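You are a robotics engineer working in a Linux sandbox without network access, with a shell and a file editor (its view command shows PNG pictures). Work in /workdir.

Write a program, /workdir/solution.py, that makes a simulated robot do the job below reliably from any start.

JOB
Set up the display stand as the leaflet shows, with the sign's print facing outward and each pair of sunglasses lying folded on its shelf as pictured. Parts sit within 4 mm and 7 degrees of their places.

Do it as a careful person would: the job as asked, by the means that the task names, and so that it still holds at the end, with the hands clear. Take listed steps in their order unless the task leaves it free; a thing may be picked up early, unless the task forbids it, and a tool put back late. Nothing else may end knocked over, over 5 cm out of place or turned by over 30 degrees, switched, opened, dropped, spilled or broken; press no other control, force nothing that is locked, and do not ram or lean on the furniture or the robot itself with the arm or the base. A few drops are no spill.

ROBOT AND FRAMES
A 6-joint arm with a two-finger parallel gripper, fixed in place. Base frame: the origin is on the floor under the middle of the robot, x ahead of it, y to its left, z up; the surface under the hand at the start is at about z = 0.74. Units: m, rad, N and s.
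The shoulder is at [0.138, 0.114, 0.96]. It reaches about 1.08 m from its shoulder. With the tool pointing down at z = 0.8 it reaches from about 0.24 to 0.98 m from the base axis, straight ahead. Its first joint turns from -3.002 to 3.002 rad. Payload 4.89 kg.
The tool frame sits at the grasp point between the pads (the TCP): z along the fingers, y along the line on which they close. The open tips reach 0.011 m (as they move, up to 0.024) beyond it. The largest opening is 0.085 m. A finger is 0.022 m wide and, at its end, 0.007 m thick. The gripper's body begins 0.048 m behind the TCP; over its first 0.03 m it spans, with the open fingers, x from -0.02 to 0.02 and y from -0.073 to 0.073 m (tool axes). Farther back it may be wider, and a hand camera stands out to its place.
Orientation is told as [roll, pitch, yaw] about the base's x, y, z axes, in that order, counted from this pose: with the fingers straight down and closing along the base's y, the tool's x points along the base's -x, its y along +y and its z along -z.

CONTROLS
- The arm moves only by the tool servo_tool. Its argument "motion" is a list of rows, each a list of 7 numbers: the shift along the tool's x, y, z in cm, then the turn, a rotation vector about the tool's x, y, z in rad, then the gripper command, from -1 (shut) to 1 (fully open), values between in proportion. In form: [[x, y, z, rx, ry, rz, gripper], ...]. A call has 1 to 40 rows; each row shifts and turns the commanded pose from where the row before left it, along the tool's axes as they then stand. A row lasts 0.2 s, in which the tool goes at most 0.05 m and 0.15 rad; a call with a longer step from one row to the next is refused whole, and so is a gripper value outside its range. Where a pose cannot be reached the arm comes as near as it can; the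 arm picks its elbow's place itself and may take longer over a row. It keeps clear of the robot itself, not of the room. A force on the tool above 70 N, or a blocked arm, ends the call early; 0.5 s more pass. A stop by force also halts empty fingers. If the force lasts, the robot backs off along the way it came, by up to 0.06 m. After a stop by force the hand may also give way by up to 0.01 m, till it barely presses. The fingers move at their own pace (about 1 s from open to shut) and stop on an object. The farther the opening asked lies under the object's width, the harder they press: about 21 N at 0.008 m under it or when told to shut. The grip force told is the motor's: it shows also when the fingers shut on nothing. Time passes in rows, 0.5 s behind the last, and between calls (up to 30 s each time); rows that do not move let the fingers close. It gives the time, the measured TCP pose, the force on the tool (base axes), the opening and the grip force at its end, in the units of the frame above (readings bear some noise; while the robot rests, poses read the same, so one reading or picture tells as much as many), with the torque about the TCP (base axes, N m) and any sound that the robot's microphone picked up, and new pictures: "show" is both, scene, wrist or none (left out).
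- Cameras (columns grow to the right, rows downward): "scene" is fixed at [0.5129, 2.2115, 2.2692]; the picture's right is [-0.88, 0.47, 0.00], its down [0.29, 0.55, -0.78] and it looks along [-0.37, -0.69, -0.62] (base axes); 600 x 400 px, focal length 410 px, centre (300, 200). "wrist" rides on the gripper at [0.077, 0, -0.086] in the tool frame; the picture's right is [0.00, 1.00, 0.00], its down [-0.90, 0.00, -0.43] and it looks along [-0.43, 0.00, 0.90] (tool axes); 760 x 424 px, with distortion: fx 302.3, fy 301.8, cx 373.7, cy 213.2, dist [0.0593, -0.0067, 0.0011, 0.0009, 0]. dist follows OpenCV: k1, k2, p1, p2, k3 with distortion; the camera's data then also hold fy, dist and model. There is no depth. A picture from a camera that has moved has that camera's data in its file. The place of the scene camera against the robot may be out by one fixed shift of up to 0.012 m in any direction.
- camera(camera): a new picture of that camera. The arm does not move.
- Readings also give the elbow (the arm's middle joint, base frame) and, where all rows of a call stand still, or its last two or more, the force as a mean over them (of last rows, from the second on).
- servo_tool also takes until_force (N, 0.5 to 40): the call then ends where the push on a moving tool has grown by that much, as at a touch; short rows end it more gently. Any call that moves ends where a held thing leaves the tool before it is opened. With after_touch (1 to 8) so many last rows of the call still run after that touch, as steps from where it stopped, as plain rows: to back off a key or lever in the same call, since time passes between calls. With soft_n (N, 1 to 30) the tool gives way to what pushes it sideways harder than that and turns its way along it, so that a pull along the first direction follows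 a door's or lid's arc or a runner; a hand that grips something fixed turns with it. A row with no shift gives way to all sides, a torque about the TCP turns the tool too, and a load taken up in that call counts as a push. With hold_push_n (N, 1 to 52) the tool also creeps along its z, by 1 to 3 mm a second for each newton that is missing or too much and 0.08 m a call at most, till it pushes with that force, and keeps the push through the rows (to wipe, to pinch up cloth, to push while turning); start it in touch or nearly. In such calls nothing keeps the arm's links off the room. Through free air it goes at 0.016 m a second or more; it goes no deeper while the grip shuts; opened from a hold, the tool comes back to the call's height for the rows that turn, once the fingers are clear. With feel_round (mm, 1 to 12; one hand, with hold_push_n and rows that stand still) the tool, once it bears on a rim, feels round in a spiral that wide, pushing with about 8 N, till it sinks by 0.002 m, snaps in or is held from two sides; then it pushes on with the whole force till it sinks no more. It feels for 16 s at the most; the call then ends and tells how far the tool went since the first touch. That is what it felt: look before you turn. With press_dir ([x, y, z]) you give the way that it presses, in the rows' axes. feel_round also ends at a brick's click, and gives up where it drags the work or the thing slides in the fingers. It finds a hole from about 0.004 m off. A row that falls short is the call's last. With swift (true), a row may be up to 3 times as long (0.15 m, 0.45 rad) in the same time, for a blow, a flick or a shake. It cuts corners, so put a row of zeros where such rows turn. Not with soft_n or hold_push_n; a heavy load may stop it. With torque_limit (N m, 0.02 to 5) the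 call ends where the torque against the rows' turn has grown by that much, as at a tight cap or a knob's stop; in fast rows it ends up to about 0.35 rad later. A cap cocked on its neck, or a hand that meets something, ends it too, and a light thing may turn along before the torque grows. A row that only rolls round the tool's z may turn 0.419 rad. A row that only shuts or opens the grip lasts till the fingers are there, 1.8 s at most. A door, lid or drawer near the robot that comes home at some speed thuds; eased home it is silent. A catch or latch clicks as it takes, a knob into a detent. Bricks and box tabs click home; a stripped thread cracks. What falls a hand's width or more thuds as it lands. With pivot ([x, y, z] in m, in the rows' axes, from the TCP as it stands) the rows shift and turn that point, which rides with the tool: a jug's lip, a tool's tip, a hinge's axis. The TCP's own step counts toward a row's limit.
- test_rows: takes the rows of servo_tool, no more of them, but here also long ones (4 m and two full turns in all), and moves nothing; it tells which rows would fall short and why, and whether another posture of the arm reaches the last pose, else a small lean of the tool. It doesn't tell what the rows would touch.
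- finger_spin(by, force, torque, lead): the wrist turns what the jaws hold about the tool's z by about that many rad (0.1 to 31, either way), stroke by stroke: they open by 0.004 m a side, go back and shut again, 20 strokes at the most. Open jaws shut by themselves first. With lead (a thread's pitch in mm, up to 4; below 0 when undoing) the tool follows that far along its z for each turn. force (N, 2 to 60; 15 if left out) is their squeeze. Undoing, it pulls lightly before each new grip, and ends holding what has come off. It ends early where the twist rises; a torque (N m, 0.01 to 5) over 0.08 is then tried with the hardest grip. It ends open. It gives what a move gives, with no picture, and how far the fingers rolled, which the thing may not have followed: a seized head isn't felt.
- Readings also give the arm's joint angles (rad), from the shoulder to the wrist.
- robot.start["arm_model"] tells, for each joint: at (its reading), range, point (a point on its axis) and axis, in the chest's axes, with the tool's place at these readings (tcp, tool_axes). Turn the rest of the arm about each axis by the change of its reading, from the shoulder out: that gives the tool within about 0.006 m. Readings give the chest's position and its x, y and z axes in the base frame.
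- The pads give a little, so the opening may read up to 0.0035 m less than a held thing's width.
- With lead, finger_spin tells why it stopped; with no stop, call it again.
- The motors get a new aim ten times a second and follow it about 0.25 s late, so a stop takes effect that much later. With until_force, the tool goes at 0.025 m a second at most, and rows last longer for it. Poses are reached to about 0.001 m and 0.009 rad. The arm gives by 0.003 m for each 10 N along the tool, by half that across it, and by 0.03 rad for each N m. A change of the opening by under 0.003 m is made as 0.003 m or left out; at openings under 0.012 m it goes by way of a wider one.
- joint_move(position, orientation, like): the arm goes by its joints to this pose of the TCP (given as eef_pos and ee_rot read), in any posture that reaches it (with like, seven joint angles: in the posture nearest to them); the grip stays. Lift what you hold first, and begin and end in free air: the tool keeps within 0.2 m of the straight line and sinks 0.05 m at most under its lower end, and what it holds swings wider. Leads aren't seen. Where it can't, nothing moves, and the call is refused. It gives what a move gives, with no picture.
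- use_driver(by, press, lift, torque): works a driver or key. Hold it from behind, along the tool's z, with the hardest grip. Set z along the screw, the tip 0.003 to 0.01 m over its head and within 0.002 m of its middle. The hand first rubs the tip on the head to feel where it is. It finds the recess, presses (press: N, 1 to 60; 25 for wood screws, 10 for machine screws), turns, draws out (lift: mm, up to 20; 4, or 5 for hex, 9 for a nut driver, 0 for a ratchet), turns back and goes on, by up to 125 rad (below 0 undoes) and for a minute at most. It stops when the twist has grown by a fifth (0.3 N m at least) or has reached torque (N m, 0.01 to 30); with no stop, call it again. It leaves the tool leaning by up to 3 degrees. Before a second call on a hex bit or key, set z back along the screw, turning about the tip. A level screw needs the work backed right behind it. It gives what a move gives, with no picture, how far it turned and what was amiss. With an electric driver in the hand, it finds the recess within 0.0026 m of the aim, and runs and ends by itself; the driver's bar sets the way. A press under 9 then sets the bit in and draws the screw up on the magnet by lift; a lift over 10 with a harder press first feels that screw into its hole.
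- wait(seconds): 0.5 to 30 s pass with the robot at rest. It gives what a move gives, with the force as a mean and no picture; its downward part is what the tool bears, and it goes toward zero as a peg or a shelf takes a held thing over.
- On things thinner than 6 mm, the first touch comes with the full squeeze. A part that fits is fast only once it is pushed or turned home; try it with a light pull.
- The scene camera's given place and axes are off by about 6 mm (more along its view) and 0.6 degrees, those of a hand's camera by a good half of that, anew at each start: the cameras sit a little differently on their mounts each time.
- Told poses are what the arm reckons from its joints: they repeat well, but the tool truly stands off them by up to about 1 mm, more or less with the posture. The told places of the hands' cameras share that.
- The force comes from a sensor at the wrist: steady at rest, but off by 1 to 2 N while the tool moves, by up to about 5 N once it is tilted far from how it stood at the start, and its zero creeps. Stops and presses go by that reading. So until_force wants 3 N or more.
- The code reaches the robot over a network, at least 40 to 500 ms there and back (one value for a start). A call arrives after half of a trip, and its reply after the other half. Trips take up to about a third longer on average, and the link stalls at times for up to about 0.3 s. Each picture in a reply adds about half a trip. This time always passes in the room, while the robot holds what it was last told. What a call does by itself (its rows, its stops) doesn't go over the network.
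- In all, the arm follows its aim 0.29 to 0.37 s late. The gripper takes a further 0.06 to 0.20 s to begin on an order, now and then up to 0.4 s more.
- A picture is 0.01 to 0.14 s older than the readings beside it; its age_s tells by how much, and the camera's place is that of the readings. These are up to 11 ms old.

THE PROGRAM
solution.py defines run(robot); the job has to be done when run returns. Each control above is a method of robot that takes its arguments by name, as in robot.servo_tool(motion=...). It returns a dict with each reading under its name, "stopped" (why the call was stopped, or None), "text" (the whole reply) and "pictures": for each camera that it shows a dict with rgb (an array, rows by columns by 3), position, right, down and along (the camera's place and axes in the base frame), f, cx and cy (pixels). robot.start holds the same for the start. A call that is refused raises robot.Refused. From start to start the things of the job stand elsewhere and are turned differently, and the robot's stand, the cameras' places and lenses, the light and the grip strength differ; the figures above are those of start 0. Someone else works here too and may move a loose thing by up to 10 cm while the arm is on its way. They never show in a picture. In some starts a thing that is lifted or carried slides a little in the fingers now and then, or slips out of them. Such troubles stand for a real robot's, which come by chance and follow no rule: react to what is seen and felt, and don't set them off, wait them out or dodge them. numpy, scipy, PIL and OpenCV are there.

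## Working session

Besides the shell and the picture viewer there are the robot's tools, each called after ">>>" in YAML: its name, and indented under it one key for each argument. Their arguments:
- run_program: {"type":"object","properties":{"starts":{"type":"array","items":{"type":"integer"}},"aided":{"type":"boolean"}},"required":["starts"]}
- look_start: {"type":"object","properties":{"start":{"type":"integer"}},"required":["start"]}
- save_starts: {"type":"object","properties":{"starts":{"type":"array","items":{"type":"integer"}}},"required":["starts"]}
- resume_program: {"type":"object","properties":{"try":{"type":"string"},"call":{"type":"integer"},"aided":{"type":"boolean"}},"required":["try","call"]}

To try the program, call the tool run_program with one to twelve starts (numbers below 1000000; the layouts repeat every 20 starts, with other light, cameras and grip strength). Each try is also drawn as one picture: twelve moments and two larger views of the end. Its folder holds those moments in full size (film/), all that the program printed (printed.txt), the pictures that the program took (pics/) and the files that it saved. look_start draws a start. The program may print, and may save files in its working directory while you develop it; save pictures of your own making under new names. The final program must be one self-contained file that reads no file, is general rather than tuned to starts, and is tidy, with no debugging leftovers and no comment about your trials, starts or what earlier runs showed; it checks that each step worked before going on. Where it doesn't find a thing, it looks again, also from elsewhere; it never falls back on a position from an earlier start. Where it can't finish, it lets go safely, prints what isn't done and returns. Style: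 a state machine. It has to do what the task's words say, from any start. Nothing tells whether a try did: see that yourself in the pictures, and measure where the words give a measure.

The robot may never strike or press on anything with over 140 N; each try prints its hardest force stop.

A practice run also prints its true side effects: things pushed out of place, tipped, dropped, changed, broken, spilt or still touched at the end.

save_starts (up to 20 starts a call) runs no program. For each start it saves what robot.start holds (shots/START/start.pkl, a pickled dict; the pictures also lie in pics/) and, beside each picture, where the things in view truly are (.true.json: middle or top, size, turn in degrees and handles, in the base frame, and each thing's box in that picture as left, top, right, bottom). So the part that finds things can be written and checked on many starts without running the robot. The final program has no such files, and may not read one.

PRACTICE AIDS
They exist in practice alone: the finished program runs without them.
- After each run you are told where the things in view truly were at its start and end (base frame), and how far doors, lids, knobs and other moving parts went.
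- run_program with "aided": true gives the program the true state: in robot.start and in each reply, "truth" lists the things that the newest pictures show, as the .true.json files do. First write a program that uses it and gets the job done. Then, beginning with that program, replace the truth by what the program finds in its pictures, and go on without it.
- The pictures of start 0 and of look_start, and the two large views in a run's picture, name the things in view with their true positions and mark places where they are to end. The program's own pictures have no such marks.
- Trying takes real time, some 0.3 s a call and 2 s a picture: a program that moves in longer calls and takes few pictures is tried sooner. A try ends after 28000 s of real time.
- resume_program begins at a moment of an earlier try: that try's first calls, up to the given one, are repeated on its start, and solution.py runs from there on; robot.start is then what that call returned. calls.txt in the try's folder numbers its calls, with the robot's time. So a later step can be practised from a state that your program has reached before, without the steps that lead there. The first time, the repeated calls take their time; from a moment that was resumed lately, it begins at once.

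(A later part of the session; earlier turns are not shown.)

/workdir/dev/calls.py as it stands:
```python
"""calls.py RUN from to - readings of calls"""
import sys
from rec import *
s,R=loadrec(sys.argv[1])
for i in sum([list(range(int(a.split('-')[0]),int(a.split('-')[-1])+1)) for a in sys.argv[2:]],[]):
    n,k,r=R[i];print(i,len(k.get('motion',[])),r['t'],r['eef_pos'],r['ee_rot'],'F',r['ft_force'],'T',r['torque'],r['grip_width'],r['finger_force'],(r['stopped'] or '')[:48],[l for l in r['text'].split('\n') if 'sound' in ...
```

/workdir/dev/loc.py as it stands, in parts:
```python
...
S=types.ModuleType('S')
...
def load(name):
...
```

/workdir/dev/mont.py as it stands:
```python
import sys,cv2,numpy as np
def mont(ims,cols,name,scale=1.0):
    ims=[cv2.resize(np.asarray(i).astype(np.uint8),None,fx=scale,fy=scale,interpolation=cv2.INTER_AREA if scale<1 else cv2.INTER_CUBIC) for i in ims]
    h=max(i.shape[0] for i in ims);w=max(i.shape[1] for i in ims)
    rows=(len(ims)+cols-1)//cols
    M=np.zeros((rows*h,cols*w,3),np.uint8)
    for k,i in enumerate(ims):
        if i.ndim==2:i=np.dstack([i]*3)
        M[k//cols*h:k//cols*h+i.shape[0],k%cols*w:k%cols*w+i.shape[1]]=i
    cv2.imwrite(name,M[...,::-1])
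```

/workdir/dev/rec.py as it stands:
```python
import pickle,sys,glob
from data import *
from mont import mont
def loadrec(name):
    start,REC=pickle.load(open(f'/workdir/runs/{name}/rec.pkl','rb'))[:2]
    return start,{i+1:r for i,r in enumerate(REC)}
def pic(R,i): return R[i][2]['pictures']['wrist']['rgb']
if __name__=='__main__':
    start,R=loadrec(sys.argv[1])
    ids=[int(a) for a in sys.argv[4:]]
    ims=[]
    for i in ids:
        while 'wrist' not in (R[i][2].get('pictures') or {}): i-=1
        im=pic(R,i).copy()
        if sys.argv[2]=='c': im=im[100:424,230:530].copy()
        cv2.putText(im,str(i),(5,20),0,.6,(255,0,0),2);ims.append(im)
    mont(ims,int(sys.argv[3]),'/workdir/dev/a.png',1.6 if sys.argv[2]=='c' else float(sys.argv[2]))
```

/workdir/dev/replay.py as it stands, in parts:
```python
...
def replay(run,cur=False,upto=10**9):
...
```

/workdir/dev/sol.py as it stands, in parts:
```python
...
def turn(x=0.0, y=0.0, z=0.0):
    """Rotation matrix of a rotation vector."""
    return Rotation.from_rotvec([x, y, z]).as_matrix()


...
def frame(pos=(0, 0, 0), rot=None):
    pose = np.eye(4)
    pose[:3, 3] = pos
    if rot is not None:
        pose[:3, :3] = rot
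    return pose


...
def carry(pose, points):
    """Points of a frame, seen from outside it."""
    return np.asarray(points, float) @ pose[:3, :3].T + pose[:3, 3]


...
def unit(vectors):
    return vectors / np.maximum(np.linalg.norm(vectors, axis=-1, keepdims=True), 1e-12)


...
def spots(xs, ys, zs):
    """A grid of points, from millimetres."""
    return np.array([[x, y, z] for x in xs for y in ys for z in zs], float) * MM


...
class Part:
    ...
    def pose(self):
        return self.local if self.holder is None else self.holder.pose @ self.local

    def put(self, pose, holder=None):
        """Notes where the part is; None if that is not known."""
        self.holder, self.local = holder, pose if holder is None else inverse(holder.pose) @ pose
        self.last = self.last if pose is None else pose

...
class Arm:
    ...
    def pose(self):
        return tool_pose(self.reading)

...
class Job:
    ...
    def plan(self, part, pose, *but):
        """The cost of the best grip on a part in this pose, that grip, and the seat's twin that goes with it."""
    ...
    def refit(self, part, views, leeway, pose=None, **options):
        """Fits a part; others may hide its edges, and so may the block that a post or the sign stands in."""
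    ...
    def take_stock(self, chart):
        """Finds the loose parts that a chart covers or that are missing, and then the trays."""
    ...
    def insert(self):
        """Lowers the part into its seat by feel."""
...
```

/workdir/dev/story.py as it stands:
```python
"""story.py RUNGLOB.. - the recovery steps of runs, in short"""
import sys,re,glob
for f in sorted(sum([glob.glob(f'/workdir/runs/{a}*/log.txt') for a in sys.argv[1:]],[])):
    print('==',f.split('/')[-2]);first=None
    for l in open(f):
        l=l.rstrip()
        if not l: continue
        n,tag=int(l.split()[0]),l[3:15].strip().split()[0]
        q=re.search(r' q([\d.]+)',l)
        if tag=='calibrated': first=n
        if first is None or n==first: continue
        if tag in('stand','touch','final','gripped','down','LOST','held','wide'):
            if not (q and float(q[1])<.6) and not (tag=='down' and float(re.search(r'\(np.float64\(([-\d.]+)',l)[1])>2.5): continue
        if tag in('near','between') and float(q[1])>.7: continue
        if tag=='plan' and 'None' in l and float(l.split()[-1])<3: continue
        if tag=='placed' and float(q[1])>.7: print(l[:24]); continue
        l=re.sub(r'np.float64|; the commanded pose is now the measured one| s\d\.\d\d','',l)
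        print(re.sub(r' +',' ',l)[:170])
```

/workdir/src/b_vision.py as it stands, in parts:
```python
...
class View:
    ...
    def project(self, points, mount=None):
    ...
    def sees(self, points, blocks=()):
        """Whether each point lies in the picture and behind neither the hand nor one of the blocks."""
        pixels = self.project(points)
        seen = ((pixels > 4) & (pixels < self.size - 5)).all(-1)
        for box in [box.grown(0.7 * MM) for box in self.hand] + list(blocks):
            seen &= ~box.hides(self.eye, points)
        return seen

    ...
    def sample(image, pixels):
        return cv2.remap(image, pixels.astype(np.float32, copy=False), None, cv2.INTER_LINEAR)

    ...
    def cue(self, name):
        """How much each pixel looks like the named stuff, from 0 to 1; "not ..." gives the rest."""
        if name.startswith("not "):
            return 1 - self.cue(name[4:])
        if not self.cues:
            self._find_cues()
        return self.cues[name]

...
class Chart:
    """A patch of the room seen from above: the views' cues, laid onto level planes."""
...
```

>>> run_program:
  starts: [39,45,46,47]
  aided: true

```text
start 39: the program ran to its end; ended at 792 s after 351 calls; force stops 0; side effects: none; picture: runs/036_start39/film.png
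truly, at the start (base frame, m): walnut display base middle [0.512, -0.242, 0.754], turned 128.0 degrees; white display shelf middle [0.672, 0.006, 0.756], turned -138.0 degrees; yellow sunglasses middle [0.404, -0.484, 0.763], turned -141.0 degrees; medium brass post middle [0.82, 0.028, 0.787], turned -138.0 degrees; white display shelf middle [0.711, -0.081, 0.756], turned 32.0 degrees; teal sunglasses middle [0.353, -0.419, 0.765], turned -142.0 degrees; tall brass post middle [0.876, -0.034, 0.805], turned -138.0 degrees; white display shelf middle [0.783, -0.118, 0.756], turned -138.0 degrees; pink sunglasses middle [0.301, -0.354, 0.763], turned -141.0 degrees; black name sign middle [0.258, -0.495, 0.776], turned 128.0 degrees; pink sunglasses inner arm middle [0.31, -0.36, 0.752], turned to -0.0 degrees (shut 0.0, open 86.0); teal sunglasses inner arm middle [0.365, -0.422, 0.752], turned to -0.0 degrees (shut 0.0, open 86.0); teal sunglasses outer arm middle [0.353, -0.432, 0.748], turned to -0.0 degrees (shut 0.0, open 86.0); sample tray middle [0.33, -0.438, 0.749], turned -142.0 degrees; yellow sunglasses inner arm middle [0.413, -0.49, 0.752], turned to -0.0 degrees (shut 0.0, open 86.0); yellow sunglasses outer arm middle [0.408, -0.493, 0.748], turned to 0.7 degrees (shut 0.0, open 86.0)
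truly, at the end (base frame, m): 
truly, parts that move: pink sunglasses inner arm turns from 0 (shut) to 86 (open) degrees: -0 at the start, -0 to -0 on the way, -0 at the end; teal sunglasses inner arm turns from 0 (shut) to 86 (open) degrees: -0 at the start, -0 to -0 on the way, -0 at the end; teal sunglasses outer arm turns from 0 (shut) to 86 (open) degrees: -0 at the start, -0 to -0 on the way, -0 at the end; yellow sunglasses inner arm turns from 0 (shut) to 86 (open) degrees: -0 at the start, -0 to -0 on the way, -0 at the end; yellow sunglasses outer arm turns from 0 (shut) to 86 (open) degrees: 0.7 at the start, 0.7 to 0.7 on the way, 0.7 at the end; pink sunglasses outer arm turns from 0 (shut) to 86 (open) degrees: 0.7 at the start, 0.7 to 0.7 on the way, 0.7 at the end

start 45: the program ran to its end; ended at 1155 s after 466 calls; force stops 0; side effects: none; picture: runs/036_start45/film.png
truly, at the start (base frame, m): walnut display base middle [0.491, -0.245, 0.754], turned -67.0 degrees; short brass post middle [0.694, 0.091, 0.77], turned -135.0 degrees; white display shelf middle [0.605, 0.003, 0.756], turned -135.0 degrees; yellow sunglasses middle [0.34, -0.492, 0.763], turned -145.0 degrees; medium brass post middle [0.752, 0.032, 0.787], turned -135.0 degrees; white display shelf middle [0.689, -0.044, 0.756], turned -129.0 degrees; teal sunglasses middle [0.294, -0.423, 0.765], turned -146.0 degrees; tall brass post middle [0.811, -0.026, 0.805], turned -135.0 degrees; white display shelf middle [0.723, -0.115, 0.756], turned -135.0 degrees; pink sunglasses middle [0.246, -0.354, 0.763], turned -145.0 degrees; black name sign middle [0.193, -0.492, 0.776], turned 124.0 degrees; display leaflet middle [0.721, -0.434, 0.873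], turned -133.0 degrees
truly, at the end (base frame, m): walnut display base middle [0.492, -0.244, 0.754], turned -67.0 degrees; white display shelf middle [0.425, -0.212, 0.794], turned 113.0 degrees; yellow sunglasses middle [0.421, -0.215, 0.82], turned -67.0 degrees; white display shelf middle [0.518, -0.293, 0.829], turned 113.0 degrees; teal sunglasses middle [0.514, -0.295, 0.857], turned -66.0 degrees; tall brass post middle [0.664, -0.127, 0.755], turned 46.0 degrees; white display shelf middle [0.713, -0.118, 0.756], turned -126.0 degrees; pink sunglasses middle [0.246, -0.354, 0.763], turned -145.0 degrees; black name sign middle [0.462, -0.329, 0.779], turned -67.0 degrees; teal sunglasses inner arm middle [0.52, -0.284, 0.844], turned to -0.0 degrees (shut 0.0, open 86.0); teal sunglasses outer arm middle [0.526, -0.299, 0.84], turned to -0.0 degrees (shut 0.0, open 86.0); yellow sunglasses inner arm middle [0.429, -0.208, 0.809], turned to -0.0 degrees (shut 0.0, open 86.0); yellow sunglasses outer arm middle [0.431, -0.214, 0.805], turned to 0.7 degrees (shut 0.0, open 86.0); display leaflet middle [0.721, -0.434, 0.873], turned -133.0 degrees; post tray middle [0.685, -0.035, 0.751], turned -135.0 degrees
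truly, parts that move: pink sunglasses inner arm turns from 0 (shut) to 86 (open) degrees: -0 at the start, -0 to -0 on the way, -0 at the end; pink sunglasses outer arm turns from 0 (shut) to 86 (open) degrees: 0.7 at the start, 0.7 to 0.7 on the way, 0.7 at the end; teal sunglasses outer arm turns from 0 (shut) to 86 (open) degrees: -0 at the start, -0 to 0.1 on the way, -0 at the end; yellow sunglasses outer arm turns from 0 (shut) to 86 (open) degrees: 0.7 at the start, 0.2 to 1.1 on the way, 0.7 at the end; yellow sunglasses inner arm turns from 0 (shut) to 86 (open) degrees: -0 at the start, -0 to 0.1 on the way, -0 at the end; teal sunglasses inner arm turns from 0 (shut) to 86 (open) degrees: -0 at the start, -0 to 0.2 on the way, -0 at the end

start 46: the program ran to its end; ended at 574 s after 254 calls; force stops 0; side effects: none; picture: runs/036_start46/film.png
truly, at the start (base frame, m): walnut display base middle [0.417, -0.448, 0.754], turned -47.0 degrees; short brass post middle [0.662, -0.077, 0.77], turned -135.0 degrees; white display shelf middle [0.573, -0.165, 0.756], turned -135.0 degrees; yellow sunglasses middle [0.315, -0.662, 0.763], turned -126.0 degrees; medium brass post middle [0.72, -0.136, 0.787], turned -135.0 degrees; white display shelf middle [0.631, -0.224, 0.756], turned -135.0 degrees; teal sunglasses middle [0.249, -0.613, 0.765], turned -126.0 degrees; tall brass post middle [0.778, -0.196, 0.805], turned -135.0 degrees; white display shelf middle [0.689, -0.283, 0.756], turned -135.0 degrees; pink sunglasses middle [0.181, -0.564, 0.763], turned -126.0 degrees; black name sign middle [0.176, -0.711, 0.776], turned 144.0 degrees; post tray middle [0.652, -0.203, 0.751], turned -135.0 degrees
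truly, at the end (base frame, m): walnut display base middle [0.416, -0.448, 0.754], turned -47.0 degrees; white display shelf middle [0.342, -0.44, 0.794], turned 133.0 degrees; yellow sunglasses middle [0.34, -0.445, 0.82], turned -48.0 degrees; white display shelf middle [0.457, -0.486, 0.829], turned 133.0 degrees; teal sunglasses middle [0.452, -0.49, 0.857], turned -47.0 degrees; white display shelf middle [0.421, -0.367, 0.864], turned 132.0 degrees; pink sunglasses middle [0.419, -0.372, 0.89], turned -48.0 degrees; black name sign middle [0.415, -0.539, 0.779], turned -47.0 degrees; pink sunglasses inner arm middle [0.425, -0.362, 0.879], turned to -0.0 degrees (shut 0.0, open 86.0); pink sunglasses outer arm middle [0.428, -0.367, 0.875], turned to 0.6 degrees (shut 0.0, open 86.0); teal sunglasses inner arm middle [0.455, -0.478, 0.844], turned to -0.0 degrees (shut 0.0, open 86.0); teal sunglasses outer arm middle [0.465, -0.49, 0.84], turned to -0.0 degrees (shut 0.0, open 86.0); yellow sunglasses inner arm middle [0.345, -0.435, 0.809], turned to -0.0 degrees (shut 0.0, open 86.0); yellow sunglasses outer arm middle [0.349, -0.44, 0.805], turned to 0.7 degrees (shut 0.0, open 86.0); display leaflet middle [0.669, -0.595, 0.873], turned -139.0 degrees; post tray middle [0.652, -0.203, 0.751], turned -135.0 degrees
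truly, parts that move: teal sunglasses outer arm turns from 0 (shut) to 86 (open) degrees: -0 at the start, -0 to 0.4 on the way, -0 at the end; teal sunglasses inner arm turns from 0 (shut) to 86 (open) degrees: -0 at the start, -0 to 0.4 on the way, -0 at the end; yellow sunglasses inner arm turns from 0 (shut) to 86 (open) degrees: -0 at the start, -0 to 0.1 on the way, -0 at the end; yellow sunglasses outer arm turns from 0 (shut) to 86 (open) degrees: 0.7 at the start, 0 to 1.1 on the way, 0.7 at the end; pink sunglasses inner arm turns from 0 (shut) to 86 (open) degrees: -0 at the start, -0 to 0.1 on the way, -0 at the end; pink sunglasses outer arm turns from 0 (shut) to 86 (open) degrees: 0.7 at the start, -0 to 1.1 on the way, 0.6 at the end

start 47: the program ran to its end; ended at 917 s after 366 calls; force stops 0; side effects: none; picture: runs/036_start47/film.png
truly, at the start (base frame, m): walnut display base middle [0.466, -0.358, 0.754], turned -55.0 degrees; short brass post middle [0.702, -0.042, 0.77], turned -135.0 degrees; white display shelf middle [0.614, -0.13, 0.756], turned -135.0 degrees; yellow sunglasses middle [0.337, -0.658, 0.763], turned -141.0 degrees; medium brass post middle [0.761, -0.1, 0.787], turned -135.0 degrees; white display shelf middle [0.672, -0.189, 0.756], turned -135.0 degrees; teal sunglasses middle [0.286, -0.594, 0.765], turned -141.0 degrees; tall brass post middle [0.819, -0.159, 0.805], turned -135.0 degrees; white display shelf middle [0.731, -0.247, 0.756], turned -135.0 degrees; pink sunglasses middle [0.234, -0.528, 0.763], turned -141.0 degrees; black name sign middle [0.191, -0.67, 0.776], turned 129.0 degrees; post tray middle [0.693, -0.168, 0.751], turned -135.0 degrees
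truly, at the end (base frame, m): walnut display base middle [0.466, -0.358, 0.754], turned -55.0 degrees; white display shelf middle [0.393, -0.342, 0.794], turned 125.0 degrees; yellow sunglasses middle [0.389, -0.346, 0.82], turned -55.0 degrees; white display shelf middle [0.502, -0.402, 0.829], turned -54.0 degrees; teal sunglasses middle [0.498, -0.404, 0.857], turned -55.0 degrees; tall brass post middle [0.481, -0.279, 0.808], turned -145.0 degrees; white display shelf middle [0.481, -0.279, 0.864], turned 125.0 degrees; pink sunglasses middle [0.822, 0.095, 0.76], turned -19.0 degrees; black name sign middle [0.454, -0.449, 0.779], turned -55.0 degrees; teal sunglasses inner arm middle [0.502, -0.393, 0.844], turned to -0.0 degrees (shut 0.0, open 86.0); teal sunglasses outer arm middle [0.511, -0.405, 0.84], turned to -0.0 degrees (shut 0.0, open 86.0); yellow sunglasses inner arm middle [0.396, -0.337, 0.809], turned to -0.0 degrees (shut 0.0, open 86.0); yellow sunglasses outer arm middle [0.399, -0.343, 0.805], turned to 0.7 degrees (shut 0.0, open 86.0); post tray middle [0.693, -0.168, 0.751], turned -135.0 degrees; display leaflet middle [0.638, -0.651, 0.873], turned -128.0 degrees
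truly, parts that move: pink sunglasses outer arm turns from 0 (shut) to 86 (open) degrees: 0.7 at the start, 0.7 to 0.9 on the way, 0.8 at the end; teal sunglasses outer arm turns from 0 (shut) to 86 (open) degrees: -0 at the start, -0 to 0.3 on the way, -0 at the end; teal sunglasses inner arm turns from 0 (shut) to 86 (open) degrees: -0 at the start, -0 to -0 on the way, -0 at the end; yellow sunglasses outer arm turns from 0 (shut) to 86 (open) degrees: 0.7 at the start, 0.1 to 1.1 on the way, 0.7 at the end; pink sunglasses inner arm turns from 0 (shut) to 86 (open) degrees: -0 at the start, -0 to -0 on the way, -0 at the end; yellow sunglasses inner arm turns from 0 (shut) to 86 (open) degrees: -0 at the start, -0 to 0.1 on the way, -0 at the end
```

```bash
cd /workdir; python3 dev/story.py 036_start39 036_start47
```

```text
== 036_start39
 48 placed     short pos
 69 placed     medium po
 90 placed     tall post
104 DROP at row 6 of 29 [0.2739, -0.4726, 0.9009]
114 found sign q0.90 at [ 0.2215 -0.5281 0.75 ] yaw 122.0 E[ 0.1 -0.1 0.5] -0 t103 merit 0.76 slant 103
114 plan sign 180 3.4
124 landing sign (array([ 0.5 , -0.638, 0.771]), 180, 1)
126 landed sign ((0.6), [0.4, -1.2, -0.4])
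138 found sign q0.87 at [ 0.5 -0.6376 0.7707] yaw 119.4 merit 0.74 slant 180
138 plan sign -90 0.2
142 plan sign -90 0.2
146 plan sign -90 0.2
150 plan sign -90 0.2
154 GAVE UP sign {'approach': 11, 'drop': 1, 'bring': 1, 'seek': 2, 'put aside': 1}
172 placed     sh-short 
190 placed     sh-medium
208 placed     sh-tall p
228 placed     yellow su
246 placed     teal sung
260 DROP at row 12 of 22 [0.3738, -0.3425, 0.9265]
270 found pink sung q1.00 at [ 0.3906 -0.3221 0.7639] yaw 179.4 merit 0.88 slant 28
270 plan pink sung 0 7.3
276 bumped pink sung
277 plan pink sung None 6.2
287 plan pink sung None 24.1
297 found pink sung q0.98 at [ 0.3809 -0.3385 0.7532] yaw -174.2 merit 0.70 slant 145
297 plan pink sung 0 0.3
308 landing pink sung (array([ 0.404, -0.718, 0.758]), 0, 9)
310 landed pink sung ((-1.2), [2.0, -1.2, -0.4])
311 laid pink sung
323 found pink sung q1.00 at [ 0.3958 -0.7148 0.7576] yaw 100.0 merit 0.86 slant 0
341 placed     pink sung
== 036_start47
 45 down short pos ((17.3), [-0.8, -1.0, -0.1], True)
 49 placed     short pos
 70 placed     medium po
 91 placed     tall post
112 placed     sign     
130 placed     sh-short 
144 DROP at row 14 of 24 [0.5809, -0.3182, 0.9064]
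154 found sh-medium q0.90 at [ 0.5931 -0.3008 0.7647] yaw 176.5 E[-0. -0.1 0.7] -0 t0 merit 0.76 slant 4
172 placed     sh-medium
190 placed     sh-tall p
208 placed     yellow su
226 placed     teal sung
240 DROP at row 9 of 21 [0.3127, -0.4463, 0.9258]
250 found pink sung q0.84 at [ 0.3171 -0.4841 0.7673] yaw -126.9 E[ 0.2 -2.3 -0.3] 0 t103 merit 0.57 slant 102
250 plan pink sung -88 6.2
253 near pink sung q0.66 d[ 0.2 0.2 -0.1] r[ 1.1 0.7 -0.1] E[-0.1 -2.2 -0.3] 0 t103
255 near pink sung q0.70 d[1.7 2. 1.2] r[ 0. -1.6 0.6] E[-2.7 -3.5 -0.4] 1 t103
260 landing pink sung (array([0.806, 0.078, 0.761]), -88, 1)
263 landed pink sung ((2.0), [0.5, -0.7, 1.8])
275 found pink sung q0.97 at [0.8089 0.0744 0.7602] yaw -15.3 E[-0.2 -0.1 0.4] -0 t83 merit 0.79 slant 84
275 plan pink sung -88 10.0
278 nudged pink sung
288 found pink sung q0.98 at [0.8106 0.0776 0.7607] yaw -15.5 E[ 0.7 -0.7 -0.1] 1 t83 merit 0.80 slant 84
288 plan pink sung -88 10.0
291 nudged pink sung
301 found pink sung q0.97 at [0.8125 0.0804 0.7609] yaw -16.3 E[ 0.7 -0.9 -0.4] -0 t83 merit 0.79 slant 84
301 plan pink sung -88 10.0
304 nudged pink sung
314 found pink sung q0.98 at [0.8143 0.0832 0.7599] yaw -17.3 E[0.2 0.1 0.3] -0 t83 merit 0.80 slant 84
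314 plan pink sung -88 10.0
317 nudged pink sung
327 found pink sung q1.00 at [0.816 0.0854 0.7604] yaw -18.0 E[ 0.1 -0.5 -0.5] 0 t83 merit 0.81 slant 84
327 plan pink sung -88 10.0
330 nudged pink sung
340 found pink sung q0.97 at [0.8183 0.0892 0.7599] yaw -18.5 E[0.2 0.1 0.2] 1 t83 merit 0.79 slant 84
340 plan pink sung -88 10.0
343 nudged pink sung
353 found pink sung q0.98 at [0.8204 0.0926 0.761 ] yaw -19.1 E[ 0.6 -1. -0.1] -0 t83 merit 0.81 slant 84
353 plan pink sung -88 10.0
356 nudged pink sung
356 GAVE UP pink sunglasses {'approach': 9, 'drop': 1, 'bring': 1, 'seek': 9, 'put aside': 1}
```

```bash
cd /workdir && python3 dev/story.py 036_start45; sed -n '/^104/,/^154/p' runs/036_start39/log.txt | cut -c1-170
```

```text
== 036_start45
 41 DROP at row 4 of 18 [0.6233, 0.006, 0.8433]
 51 found short pos q0.82 at [0.6746 0.0695 0.7716] yaw 139.5 E[ 1.5 0.3 -0.6] 4 t96 merit 0.72 slant 97
 51 plan short pos 0 0.1
 54 near short pos q0.69 d[ 1.6 -1.4 -0.3] r[-0.3 -0.4 -3.5] E[-0.7 0.3 -0.5] 1 t96
 61 landing short pos (array([ 0.415, -0.657, 0.765]), 0, 1)
 63 landed short pos ((0.5), [-1.2, 1.2, -1.2])
 75 found short pos q0.98 at [ 0.4139 -0.6568 0.7658] yaw -4.8 E[-0.1 0.2 0.8] 5 t0 merit 0.71 slant 0
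 93 down short pos ((17.6), [1.1, 0.1, -0.6], True)
 97 placed     short pos
111 DROP at row 11 of 18 [0.5827, -0.2183, 0.8681]
121 found medium po q0.91 at [ 0.6096 -0.1776 0.7831] yaw 23.4 E[-0.2 0.5 1.1] -5 t0 merit 0.69 slant 0
142 placed     medium po
156 DROP at row 4 of 15 [0.7175, -0.0804, 0.9051]
166 found sh-medium q0.99 at [ 0.688 -0.0479 0.76 ] yaw 44.1 E[ 0. 0. -0.] 0 t47 merit 0.80 slant 48
166 found tall post q0.67 at [ 0.6641 -0.1276 0.7553] yaw 144.0 E[-0.5 -0.1 -0.5] 8 t87 merit 0.52 slant 92
166 plan tall post 90 29.0
175 found tall post q0.80 at [ 0.6642 -0.1279 0.7565] yaw 145.6 E[-1.6 0.4 -0.7] 10 t87 merit 0.65 slant 94
175 plan tall post 90 23.8
178 near tall post q0.45 d[ 0.2 2.6 -1.1] r[-2.5 -0.5 -0.7] E[0.1 0.9 1.5] 11 t87
180 near tall post q0.53 d[-1. -0.9 1.2] r[-12. -22.4 4.3] E[-1.2 1.3 0.3] 11 t87
180 plan tall post 0 100.0
190 found tall post q0.80 at [ 0.6644 -0.128 0.7561] yaw 147.0 E[-1.4 -0.1 -0.7] 11 t87 merit 0.64 slant 94
190 plan tall post 90 30.0
199 found tall post q0.74 at [ 0.6648 -0.1279 0.7543] yaw 145.6 E[-0.3 -1.4 -0.2] 10 t87 merit 0.62 slant 93
199 plan tall post 90 28.9
202 near tall post q0.45 d[-0.4 1. -0.4] r[-2.9 0.4 -1.2] E[ 0.6 -1. 0.4] 11 t87
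204 near tall post q0.63 d[-0.2 -0.2 2.2] r[ -8.4 -17.9 3.1] E[-1. 0.2 -0.1] 10 t87
214 found tall post q0.89 at [ 0.6637 -0.1276 0.7578] yaw 140.5 E[ 0.9 2.6 -0.8] 4 t87 merit 0.67 slant 93
214 plan tall post 180 37.6
223 found tall post q0.83 at [ 0.6643 -0.1278 0.7559] yaw 146.5 E[-1.2 -0.1 -0.5] 11 t87 merit 0.66 slant 94
223 plan tall post 90 30.9
226 near tall post q0.43 d[-0.1 2.4 -1.8] r[-1.9 0.2 -0.6] E[1.1 0.2 1.5] 12 t87
236 found tall post q0.80 at [ 0.6643 -0.1279 0.7565] yaw 145.9 E[-1.6 0.4 -0.6] 10 t87 merit 0.66 slant 94
236 plan tall post 90 28.4
239 near tall post q0.43 d[-0.1 2.7 -1.6] r[-3. 0.1 -0.5] E[0.5 0.9 1.5] 13 t87
249 found tall post q0.81 at [ 0.6647 -0.1278 0.7554] yaw 145.2 E[-1. -0.4 -0.2] 9 t87 merit 0.67 slant 93
249 plan tall post 90 21.8
252 near tall post q0.48 d[-0.2 1.6 -0.5] r[-3. 0.5 -1.4] E[0.1 0.1 0.9] 10 t87
254 near tall post q0.55 d[-0.8 -2.2 -1.2] r[-16.8 -28.7 3.9] E[ 1.2 -0.9 -1.3] 12 t87
254 GAVE UP tall post {'approach': 11, 'drop': 1, 'bring': 1, 'seek': 8, 'clear': 9, 'hemmed in': 4}
268 DROP at row 12 of 26 [0.346, -0.4001, 0.8509]
278 found sign q0.76 at [ 0.3789 -0.3448 0.744 ] yaw -124.0 E[ 1. 6. -1.8] -1 t94 merit 0.50 slant 90
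278 plan sign -90 8.1
289 landing sign (array([ 0.415, -0.657, 0.742]), -90, 1)
291 landed sign ((-0.7), [0.9, -0.2, 0.3])
303 found sign q0.91 at [ 0.4166 -0.6578 0.7414] yaw -20.1 E[-0.4 0.6 0. ] -0 t90 merit 0.73 slant 90
303 plan sign 0 2.8
313 landing sign (array([ 0.415, -0.657, 0.771]), 0, 1)
315 landed sign ((-0.4), [-2.0, 1.0, 0.1])
327 found sign q0.99 at [ 0.4138 -0.6573 0.7707] yaw -100.0 E[ 0.3 -0.2 -0.3] 0 t0 merit 0.90 slant 0
347 placed     sign     
365 placed     sh-short 
365 plan sh-medium None inf
368 nudged sh-medium
378 found sh-medium q0.93 at [ 0.6845 -0.0445 0.7559] yaw 45.0 E[-0.7 -0. -0.1] -0 t0 merit 0.87 slant 0
396 placed     sh-medium
414 placed     yellow su
428 DROP at row 10 of 20 [0.4006, -0.3525, 0.8894]
438 found teal sung q1.00 at [ 0.3672 -0.3777 0.7652] yaw -136.0 E[ 0.3 0.2 -1. ] -0 t23 merit 0.93 slant 27
438 plan teal sung None 5.9
456 placed     teal sung
104 DROP       at row 6 of 29 [0.2739, -0.4726, 0.9009]
104 LOST       sign     
114 found      sign     q0.90 s1.00 at [ 0.2215 -0.5281  0.75  ] yaw 122.0 E[ 0.1 -0.1  0.5] -0 t103 merit 0.76 slant 103
114 plan       sign     180 3.4
117 near       sign     q0.76 s0.90 d[2.2 0.9 0.2] r[ 3.6 -2.  -1.4] E[-0.2  0.2 -1.8] -1 t103 
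119 near       sign     q0.79 s1.00 d[-1.3 -0.5  0.1] r[-3.3  1.4  1.5] E[-0.  -0.3 -0.6] 0 t103 
121 between    sign     q0.83 s1.00 d[-0.1  0.  -0.2] r[-0.1  0.2  0.1] E[ 0.  -0.1 -0.5] 0 t103 
122 gripped    sign     (0.07, 37.4, [0.1, 0.2, 0.7])
124 landing    sign     (array([ 0.5  , -0.638,  0.771]), 180, 1)
126 landed     sign     (np.float64(0.6), [0.4, -1.2, -0.4])
138 found      sign     q0.87 s1.00 at [ 0.5    -0.6376  0.7707] yaw 119.4 merit 0.74 slant 180
138 plan       sign     -90 0.2
140 near       sign     q0.97 s0.60 d[-0.5  0.4 -0. ] r[-156.8  -88.5   -0. ] 
140 plan       sign     None 0.7
142 near       sign     q0.97 s1.00 d[ 0.6 -0.6 -0.6] r[156.4  89.1   0. ] 
142 plan       sign     -90 0.2
144 near       sign     q0.94 s0.58 d[-0.5  0.9  0. ] r[-156.3  -89.2    0. ] 
144 plan       sign     None 0.7
146 near       sign     q0.77 s1.00 d[ 0.1 -0.1 -0.3] r[-157.6  -87.     0. ] 
146 plan       sign     -90 0.2
148 near       sign     q0.97 s0.64 d[ 0.2 -0.2 -0. ] r[157.6  87.   -0. ] 
148 plan       sign     None 0.7
150 near       sign     q0.75 s1.00 d[-0.1  0.4 -0.3] r[-157.7  -86.9   -0. ] 
150 plan       sign     -90 0.2
152 near       sign     q0.95 s0.66 d[-0.  -0.3  0. ] r[-157.7  -86.8    0. ] 
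152 plan       sign     None 0.7
154 near       sign     q1.00 s1.00 d[ 0.8 -0.4 -0. ] r[156.6  88.7  -0. ] 
```

```bash
cd /workdir && SC=1.25 COLS=2 python3 dev/replay.py 036_start45 166:found 178:near 180:near 204:near 214:found 254:near
```

```text
(no output)
```

View /workdir/dev/a.png

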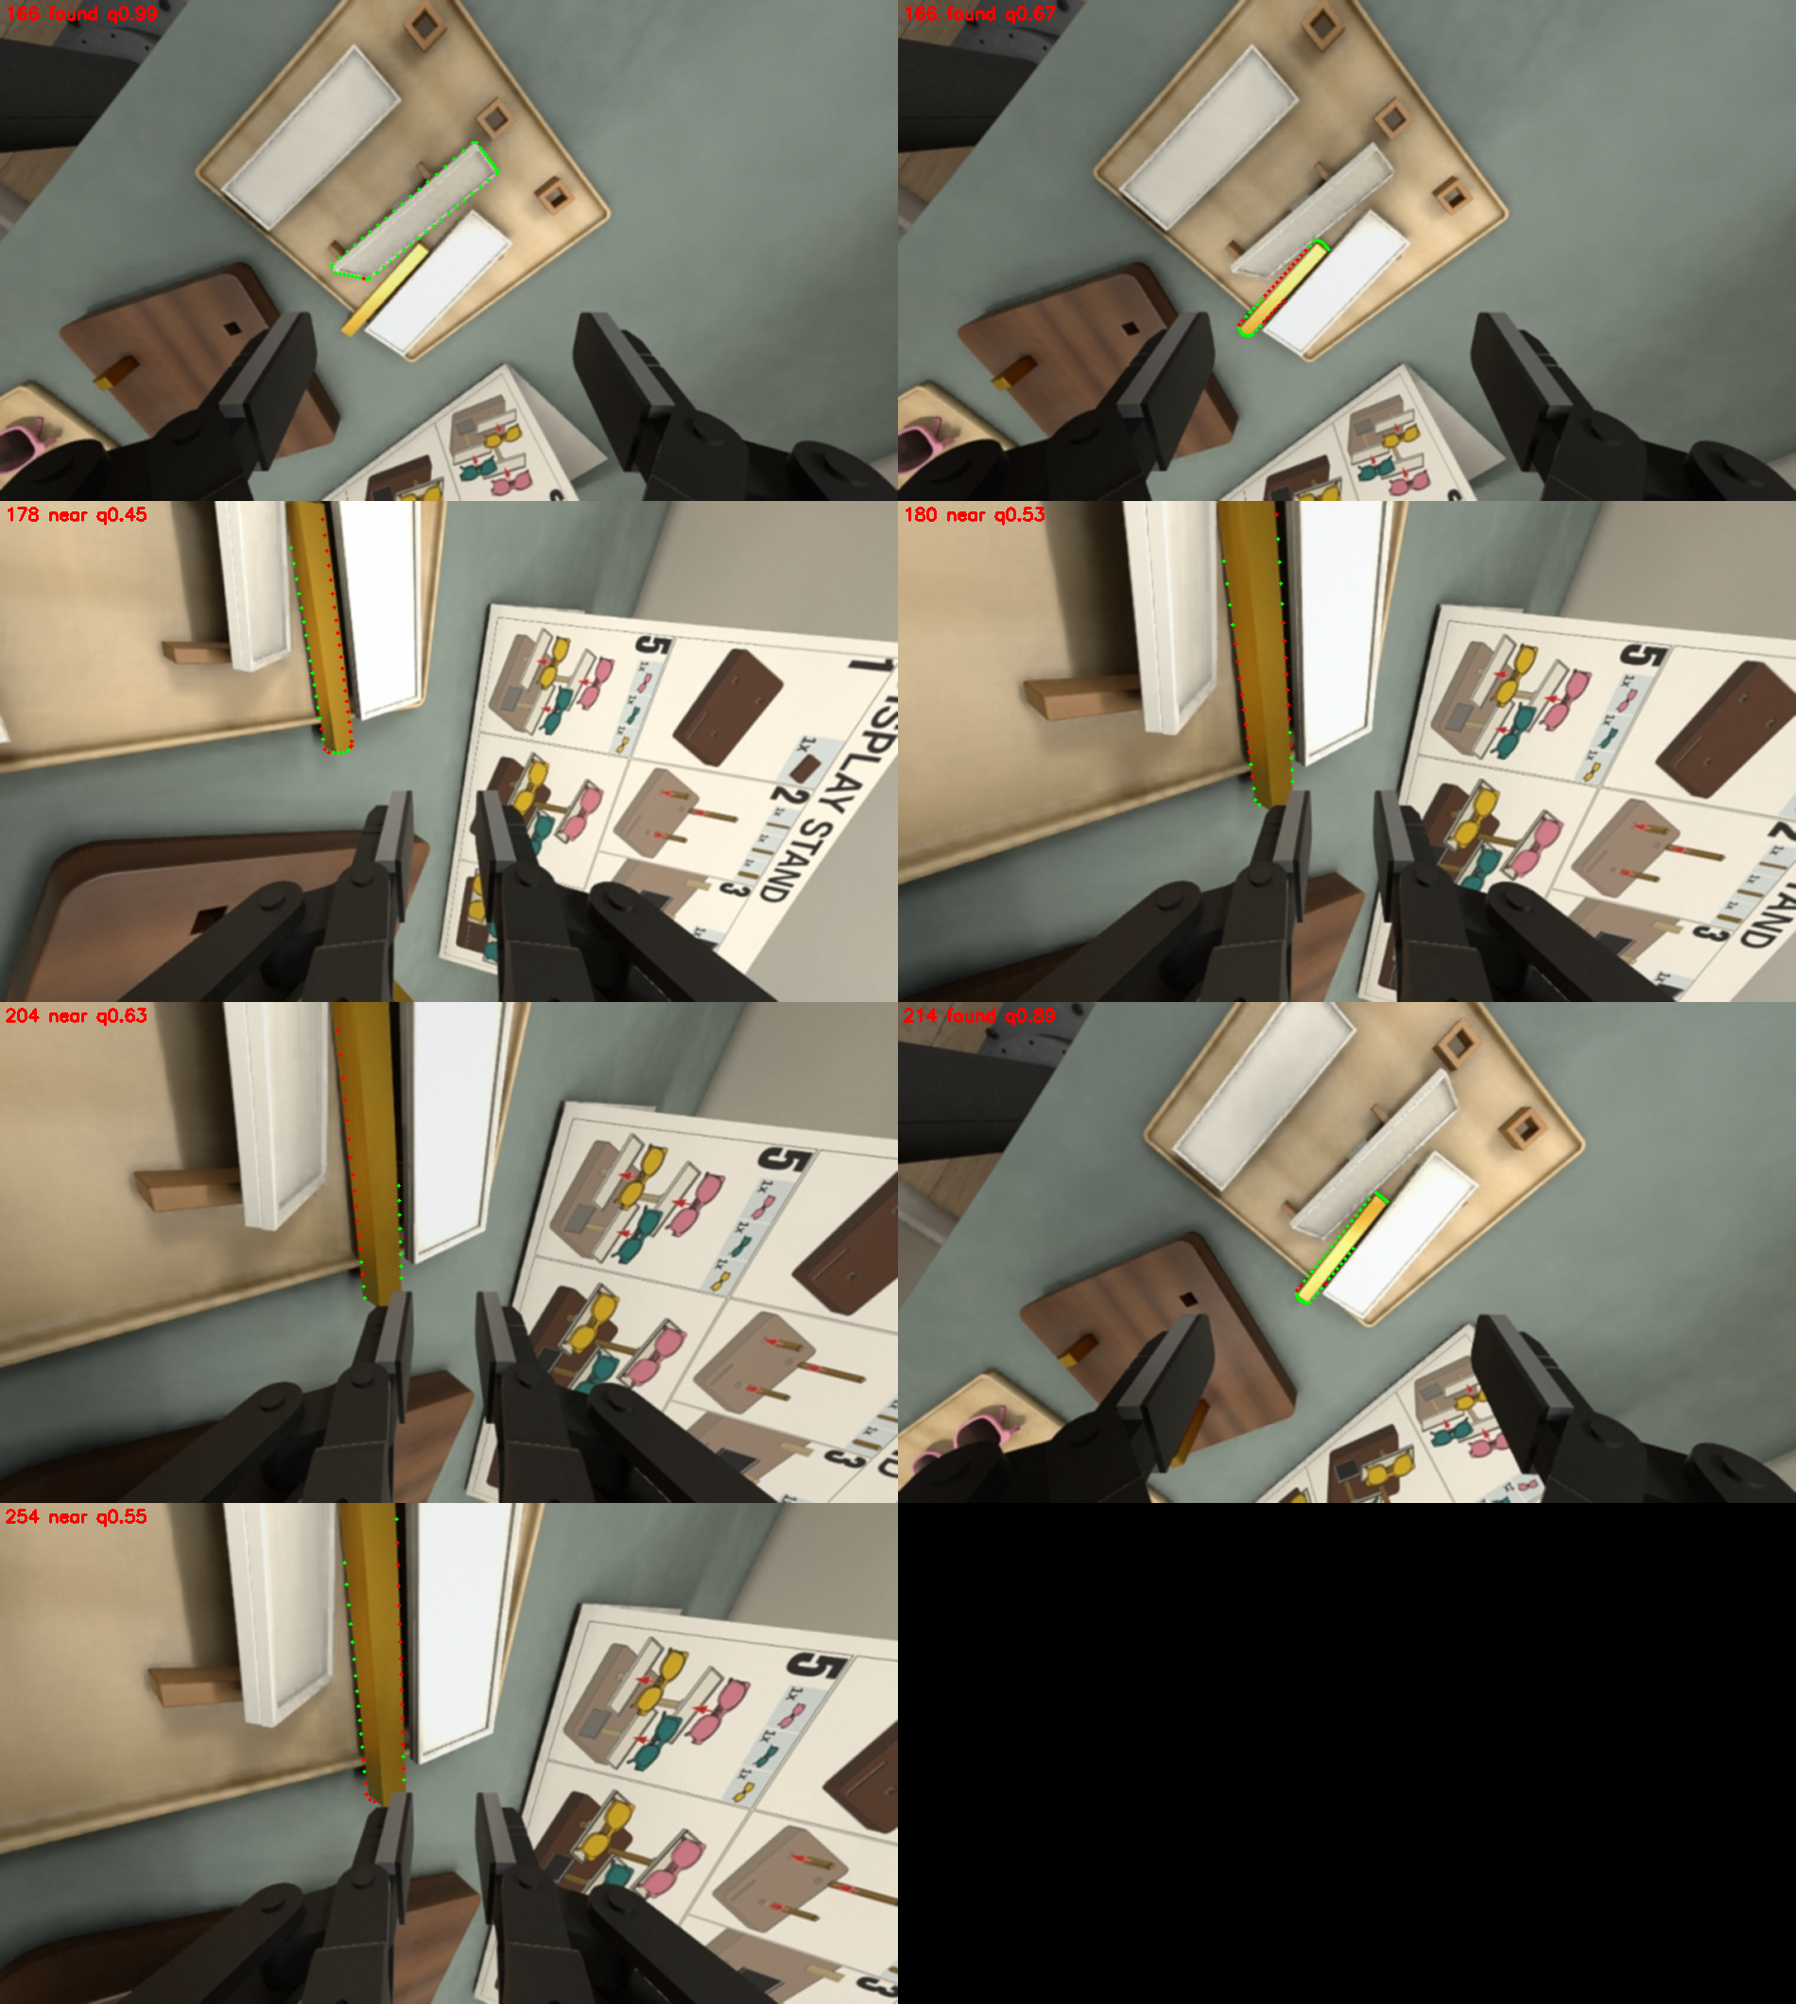

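```bash
cd /workdir && python3 dev/state.py 036_start45:156,180,268 036_start39:128,260,287 036_start47:265 2>&1 | tail; grep -n "^15[0-9]\|^16[0-9]" runs/036_start45/log.txt | cut -c1-120 | head; python3 dev/calls.py 036_start39 126-130 | cut -c1-150;  python3 dev/calls.py 036_start47 263-267 | cut -c1-150
```

```text
036_start45 156 tall post
036_start45 180 tall post
036_start45 268 sign
036_start39 128 sign
036_start39 260 pink sunglasses
036_start39 287 pink sunglasses
036_start47 265 pink sunglasses
74:150 gripped    tall post (0.012, 43.0, [-0.3, 0.5, 0.4])
75:153 held       tall post q1.00 s0.54 d[ 0.3 -0.1  0.2] r[0.1 0.6 0. ] E[ 0.   0.2 -1.3] -0 t0 
76:156 DROP       at row 4 of 15 [0.7175, -0.0804, 0.9051]
77:156 LOST       tall post 
78:166 found      sh-medium q0.99 s1.00 at [ 0.688  -0.0479  0.76  ] yaw 44.1 E[ 0.  0. -0.] 0 t47 merit 0.80 slant 48
79:166 found      tall post q0.67 s0.89 at [ 0.6641 -0.1276  0.7553] yaw 144.0 E[-0.5 -0.1 -0.5] 8 t87 merit 0.52 slant 
80:166 plan       tall post 90 29.0
126 21 280.8 [0.4847, -0.6466, 0.7776] [-0.002, -0.705, 0.525] F [0.4, -1.2, -0.4] T [0.21, 0.03, 0.14] 0.07 37.5 stopped in row 17: the force on the 
127 1 282.1 [0.4847, -0.6466, 0.7776] [-0.002, -0.705, 0.525] F [0.5, -1.2, -1.0] T [0.21, 0.0, 0.14] 0.0829 0.1  []
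128 6 284.1 [0.4845, -0.6465, 0.8273] [0.0, -0.705, 0.525] F [0.6, -1.0, -1.4] T [0.21, -0.01, 0.1] 0.0829 0.1  []
129 5 285.8 [0.4848, -0.6465, 0.8674] [-0.002, -0.703, 0.526] F [0.4, -1.0, -1.5] T [0.22, -0.06, 0.09] 0.0829 0.0  []
130 1 286.8 [0.4848, -0.6464, 0.8671] [-0.002, -0.705, 0.526] F [0.6, -0.8, -1.1] T [0.18, 0.01, 0.08] 0.0829 0.1  []
263 21 624.8 [0.8353, 0.0548, 0.7943] [0.368, -0.008, -0.355] F [0.5, -0.7, 1.8] T [0.01, 0.03, 0.06] 0.0044 30.0 stopped in row 17: the force on the 
264 1 626.2 [0.8353, 0.0548, 0.7943] [0.368, -0.008, -0.355] F [0.1, -0.7, 1.4] T [0.01, 0.05, 0.06] 0.0219 0.1  []
265 6 628.3 [0.8354, 0.0546, 0.8442] [0.368, -0.008, -0.355] F [-0.1, -0.7, 0.1] T [0.09, -0.02, 0.03] 0.0219 0.2  []
266 5 630.1 [0.8352, 0.0549, 0.8841] [0.368, -0.008, -0.355] F [-0.4, -0.4, 0.5] T [0.01, -0.04, 0.01] 0.0219 0.1  []
267 1 632.2 [0.8353, 0.0549, 0.8842] [0.368, -0.008, -0.355] F [-0.2, -0.2, 0.4] T [-0.01, -0.02, 0.01] 0.0852 0.0  []
```

```bash
cd /workdir && cat > /tmp/t1.py <<'P'
import sys; sys.path.insert(0,'/workdir/dev')
from loc import *
job,views,st=load('036_start45_156');part=job.part
spot=np.array([*part.pose[:2,3],S.BASE_TOP]);part.put(None)
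job.take_stock(S.Chart(views,spot,0.16,3*S.MM))
print(part.pose,job.plan(part,part.pose)[0])
job.parts.remove(part);job.parts.insert(0,part)
for o in job.shelves:
    print(o.name,o.pose[:3,3],'without',job.plan(part,part.pose,o)[0],'own',job.plan(o,o.pose)[0])
print('without all',job.plan(part,part.pose,*job.shelves)[0])
w=part.way(part.pose)
lev=part.pose.copy(); x=S.unit(np.cross(S.UP,lev[:3,2])); lev[:3,0]=x; lev[:3,1]=np.cross(lev[:3,2],x); print(lev)
print('level',job.plan(part,lev)[0],[job.plan(part,lev,o)[0] for o in job.shelves])
for a in range(0,90,15):
    f=job.refit(part,views,(4,4,3,7,4,7),lev@S.frame(rot=S.turn(z=a*S.DEG-45*S.DEG)),axes=lev[:3,:3]@w.lean.T); print(a-45,f.quality,f.pose[2,:3])
# sign votes
from replay import replay
R,j2,cap=replay('036_start39',False,142)
for n,tag,p,fit in cap:
    if n in(138,140,142) and p.name=='sign':
        e,p0,vs,l,b,kw=fit.args;pose=fit.pose
        print(n,'chosen up',pose[2,2].round(1))
        for sg in ((1, 1, 1), (-1, -1, 1), (-1, 1, -1), (1, -1, -1)):
            way=pose@S.frame(rot=np.diag(sg));lines=[S.carry(way,S.spots(range(-26,27,2),[-2.5],rows)) for rows in((19,17,15),(-4,-6,-8))];o=[]
            for view in vs:
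                seen=view.sees(lines[0],view.load)&view.sees(lines[1],view.load);fc=S.unit(view.eye-way[:3,3])@way[:3,1]
                if fc<-.2 and seen.mean()>.3: o.append((round(fc,2),round(seen.mean(),2),[round(float(view.sample(view.cue('print'),view.project(l[seen])[None]).mean()),2) for l in lines]))
            print('  ',sg,way[2,2].round(1),o)
P
python3 /tmp/t1.py 2>&1 | sed 's/np.float64//g'
```

```text
[[-0.582 -0.534  0.613  0.664]
 [ 0.423  0.445  0.789 -0.128]
 [-0.694  0.719 -0.033  0.755]
 [ 0.     0.     0.     1.   ]] 29.027652528697665
shelf for the short post [0.605 0.003 0.756] without 29.027652528697665 own 0.205799472129184
shelf for the medium post [ 0.688 -0.048  0.76 ] without 29.027652528697665 own inf
shelf for the tall post [ 0.712 -0.118  0.756] without 29.027652528697665 own 21.61491231110555
without all 29.027652528697665
[[-0.79   0.02   0.613  0.664]
 [ 0.613  0.026  0.789 -0.128]
 [ 0.     0.999 -0.033  0.755]
 [ 0.     0.     0.     1.   ]]
level 37.2650774712969 [(37.2650774712969), (37.2650774712969), (1.2680044770693404)]
-45 0.7391304347826086 [-0.703  0.711 -0.038]
-30 0.6818181818181818 [-0.643  0.765 -0.035]
-15 0.6081081081081081 [-0.512  0.858 -0.036]
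0 0.6141304347826086 [ 0.025  0.999 -0.042]
15 0.7333333333333333 [ 0.358  0.933 -0.027]
30 0.7207792207792207 [ 0.522  0.853 -0.032]
138 chosen up -1.0
   (1, 1, 1) -1.0 [((-0.37), (1.0), [0.53, 0.0])]
   (-1, -1, 1) -1.0 [((-0.36), (1.0), [0.0, 0.0])]
   (-1, 1, -1) 1.0 [((-0.37), (1.0), [0.0, 0.63])]
   (1, -1, -1) 1.0 [((-0.36), (1.0), [0.0, 0.0])]
140 chosen up 1.0
   (1, 1, 1) 1.0 []
   (-1, -1, 1) 1.0 []
   (-1, 1, -1) -1.0 []
   (1, -1, -1) -1.0 []
142 chosen up -1.0
   (1, 1, 1) -1.0 [((-0.35), (1.0), [0.73, 0.0])]
   (-1, -1, 1) -1.0 []
   (-1, 1, -1) 1.0 [((-0.35), (1.0), [0.0, 0.45])]
   (1, -1, -1) 1.0 []
```

```bash
cd /workdir && sed -n '/^270/,/^297/p' runs/036_start39/log.txt | cut -c1-170; python3 dev/calls.py 036_start39 275-287 | cut -c1-190;  SC=1.2 COLS=2 python3 dev/replay.py 036_start39 270:found 275:near 281:near 283:between
```

```text
270 stand      base     q0.73 s0.41 d[0.3 0.  0.2] r[0.  0.  0.2] 
270 found      pink sung q1.00 s1.00 at [ 0.3906 -0.3221  0.7639] yaw 179.4 merit 0.88 slant 28
270 plan       pink sung 0 7.3
273 near       pink sung q1.00 s0.80 d[-0.4  0.5  1. ] r[ 1.5  0.2 -0.1] 
275 near       pink sung q1.00 s0.80 d[-0.1  0.2  0.6] r[ 0.   0.4 -0.1] 
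276 bumped     pink sung 
277 plan       pink sung None 6.2
280 near       pink sung q1.00 s0.73 d[-0.  -0.2 -0.1] r[-0.2  0.1  0.1] 
282 near       pink sung q1.00 s1.00 d[ 0.1  0.2 -0.2] r[ 0.5 -0.5 -0. ] 
284 between    pink sung q1.00 s1.00 d[-0.1  0.1  0.1] r[ 0.  -0.2  0. ] 
285 gripped    pink sung (0.0168, 37.6, [1.4, 3.5, 22.0])
287 plan       pink sung None 24.1
297 stand      base     q0.72 s0.45 d[-0.1 -0.   0.1] r[ 0.   0.  -0.1] 
275 1 618.9 [0.3805, -0.315, 0.8314] [-0.466, 0.033, -0.01] F [1.1, 0.0, 0.2] T [0.02, 0.13, -0.08] 0.0356 0.1  []
276 10 621.5 [0.3807, -0.3137, 0.8026] [-0.463, 0.04, -0.007] F [-0.3, 0.8, 2.5] T [0.07, -0.11, 0.03] 0.0356 0.1 stopped in row 9: the force on the tool changed  []
277 6 623.5 [0.3804, -0.3143, 0.8513] [-0.463, 0.045, -0.011] F [1.5, -0.4, -0.3] T [0.04, 0.19, -0.13] 0.0356 0.0  []
278 1 625.1 [0.3802, -0.3142, 0.8523] [-0.463, 0.045, -0.011] F [1.6, -0.2, -0.2] T [0.02, 0.2, -0.13] 0.0608 0.1  []
279 6 627.0 [0.3609, -0.3225, 0.898] [-0.468, 0.051, -0.019] F [1.7, 0.3, 0.0] T [-0.02, 0.21, -0.11] 0.0608 0.1  []
280 1 628.0 [0.3611, -0.3224, 0.8978] [-0.468, 0.052, -0.019] F [1.7, 0.1, 0.0] T [0.01, 0.21, -0.11] 0.0608 0.0  []
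281 6 630.1 [0.3552, -0.3125, 0.8337] [-0.469, 0.052, -0.019] F [1.0, -0.3, 0.4] T [0.06, 0.11, -0.08] 0.0608 0.1  []
282 1 631.0 [0.3552, -0.3125, 0.8338] [-0.468, 0.052, -0.019] F [0.9, -0.4, 0.4] T [0.07, 0.09, -0.07] 0.0608 0.1  []
283 11 634.2 [0.3547, -0.3124, 0.7845] [-0.46, 0.044, -0.015] F [1.2, 0.0, 0.1] T [0.02, 0.15, -0.06] 0.0608 0.2  []
284 1 635.2 [0.3548, -0.3124, 0.7847] [-0.462, 0.044, -0.016] F [1.2, 0.0, 0.1] T [0.02, 0.16, -0.06] 0.0608 0.0  []
285 1 637.1 [0.3556, -0.3117, 0.7926] [-0.462, 0.038, -0.015] F [1.4, 3.5, 22.0] T [0.19, 0.1, -0.08] 0.0168 37.6  []
286 1 639.9 [0.3555, -0.3124, 0.7961] [-0.475, 0.033, -0.019] F [1.1, 0.2, 0.0] T [0.0, 0.12, -0.09] 0.0605 0.1  []
287 6 641.9 [0.3548, -0.3124, 0.8347] [-0.461, 0.042, -0.018] F [1.0, 0.0, -0.2] T [0.0, 0.12, -0.09] 0.0605 0.1  []
```

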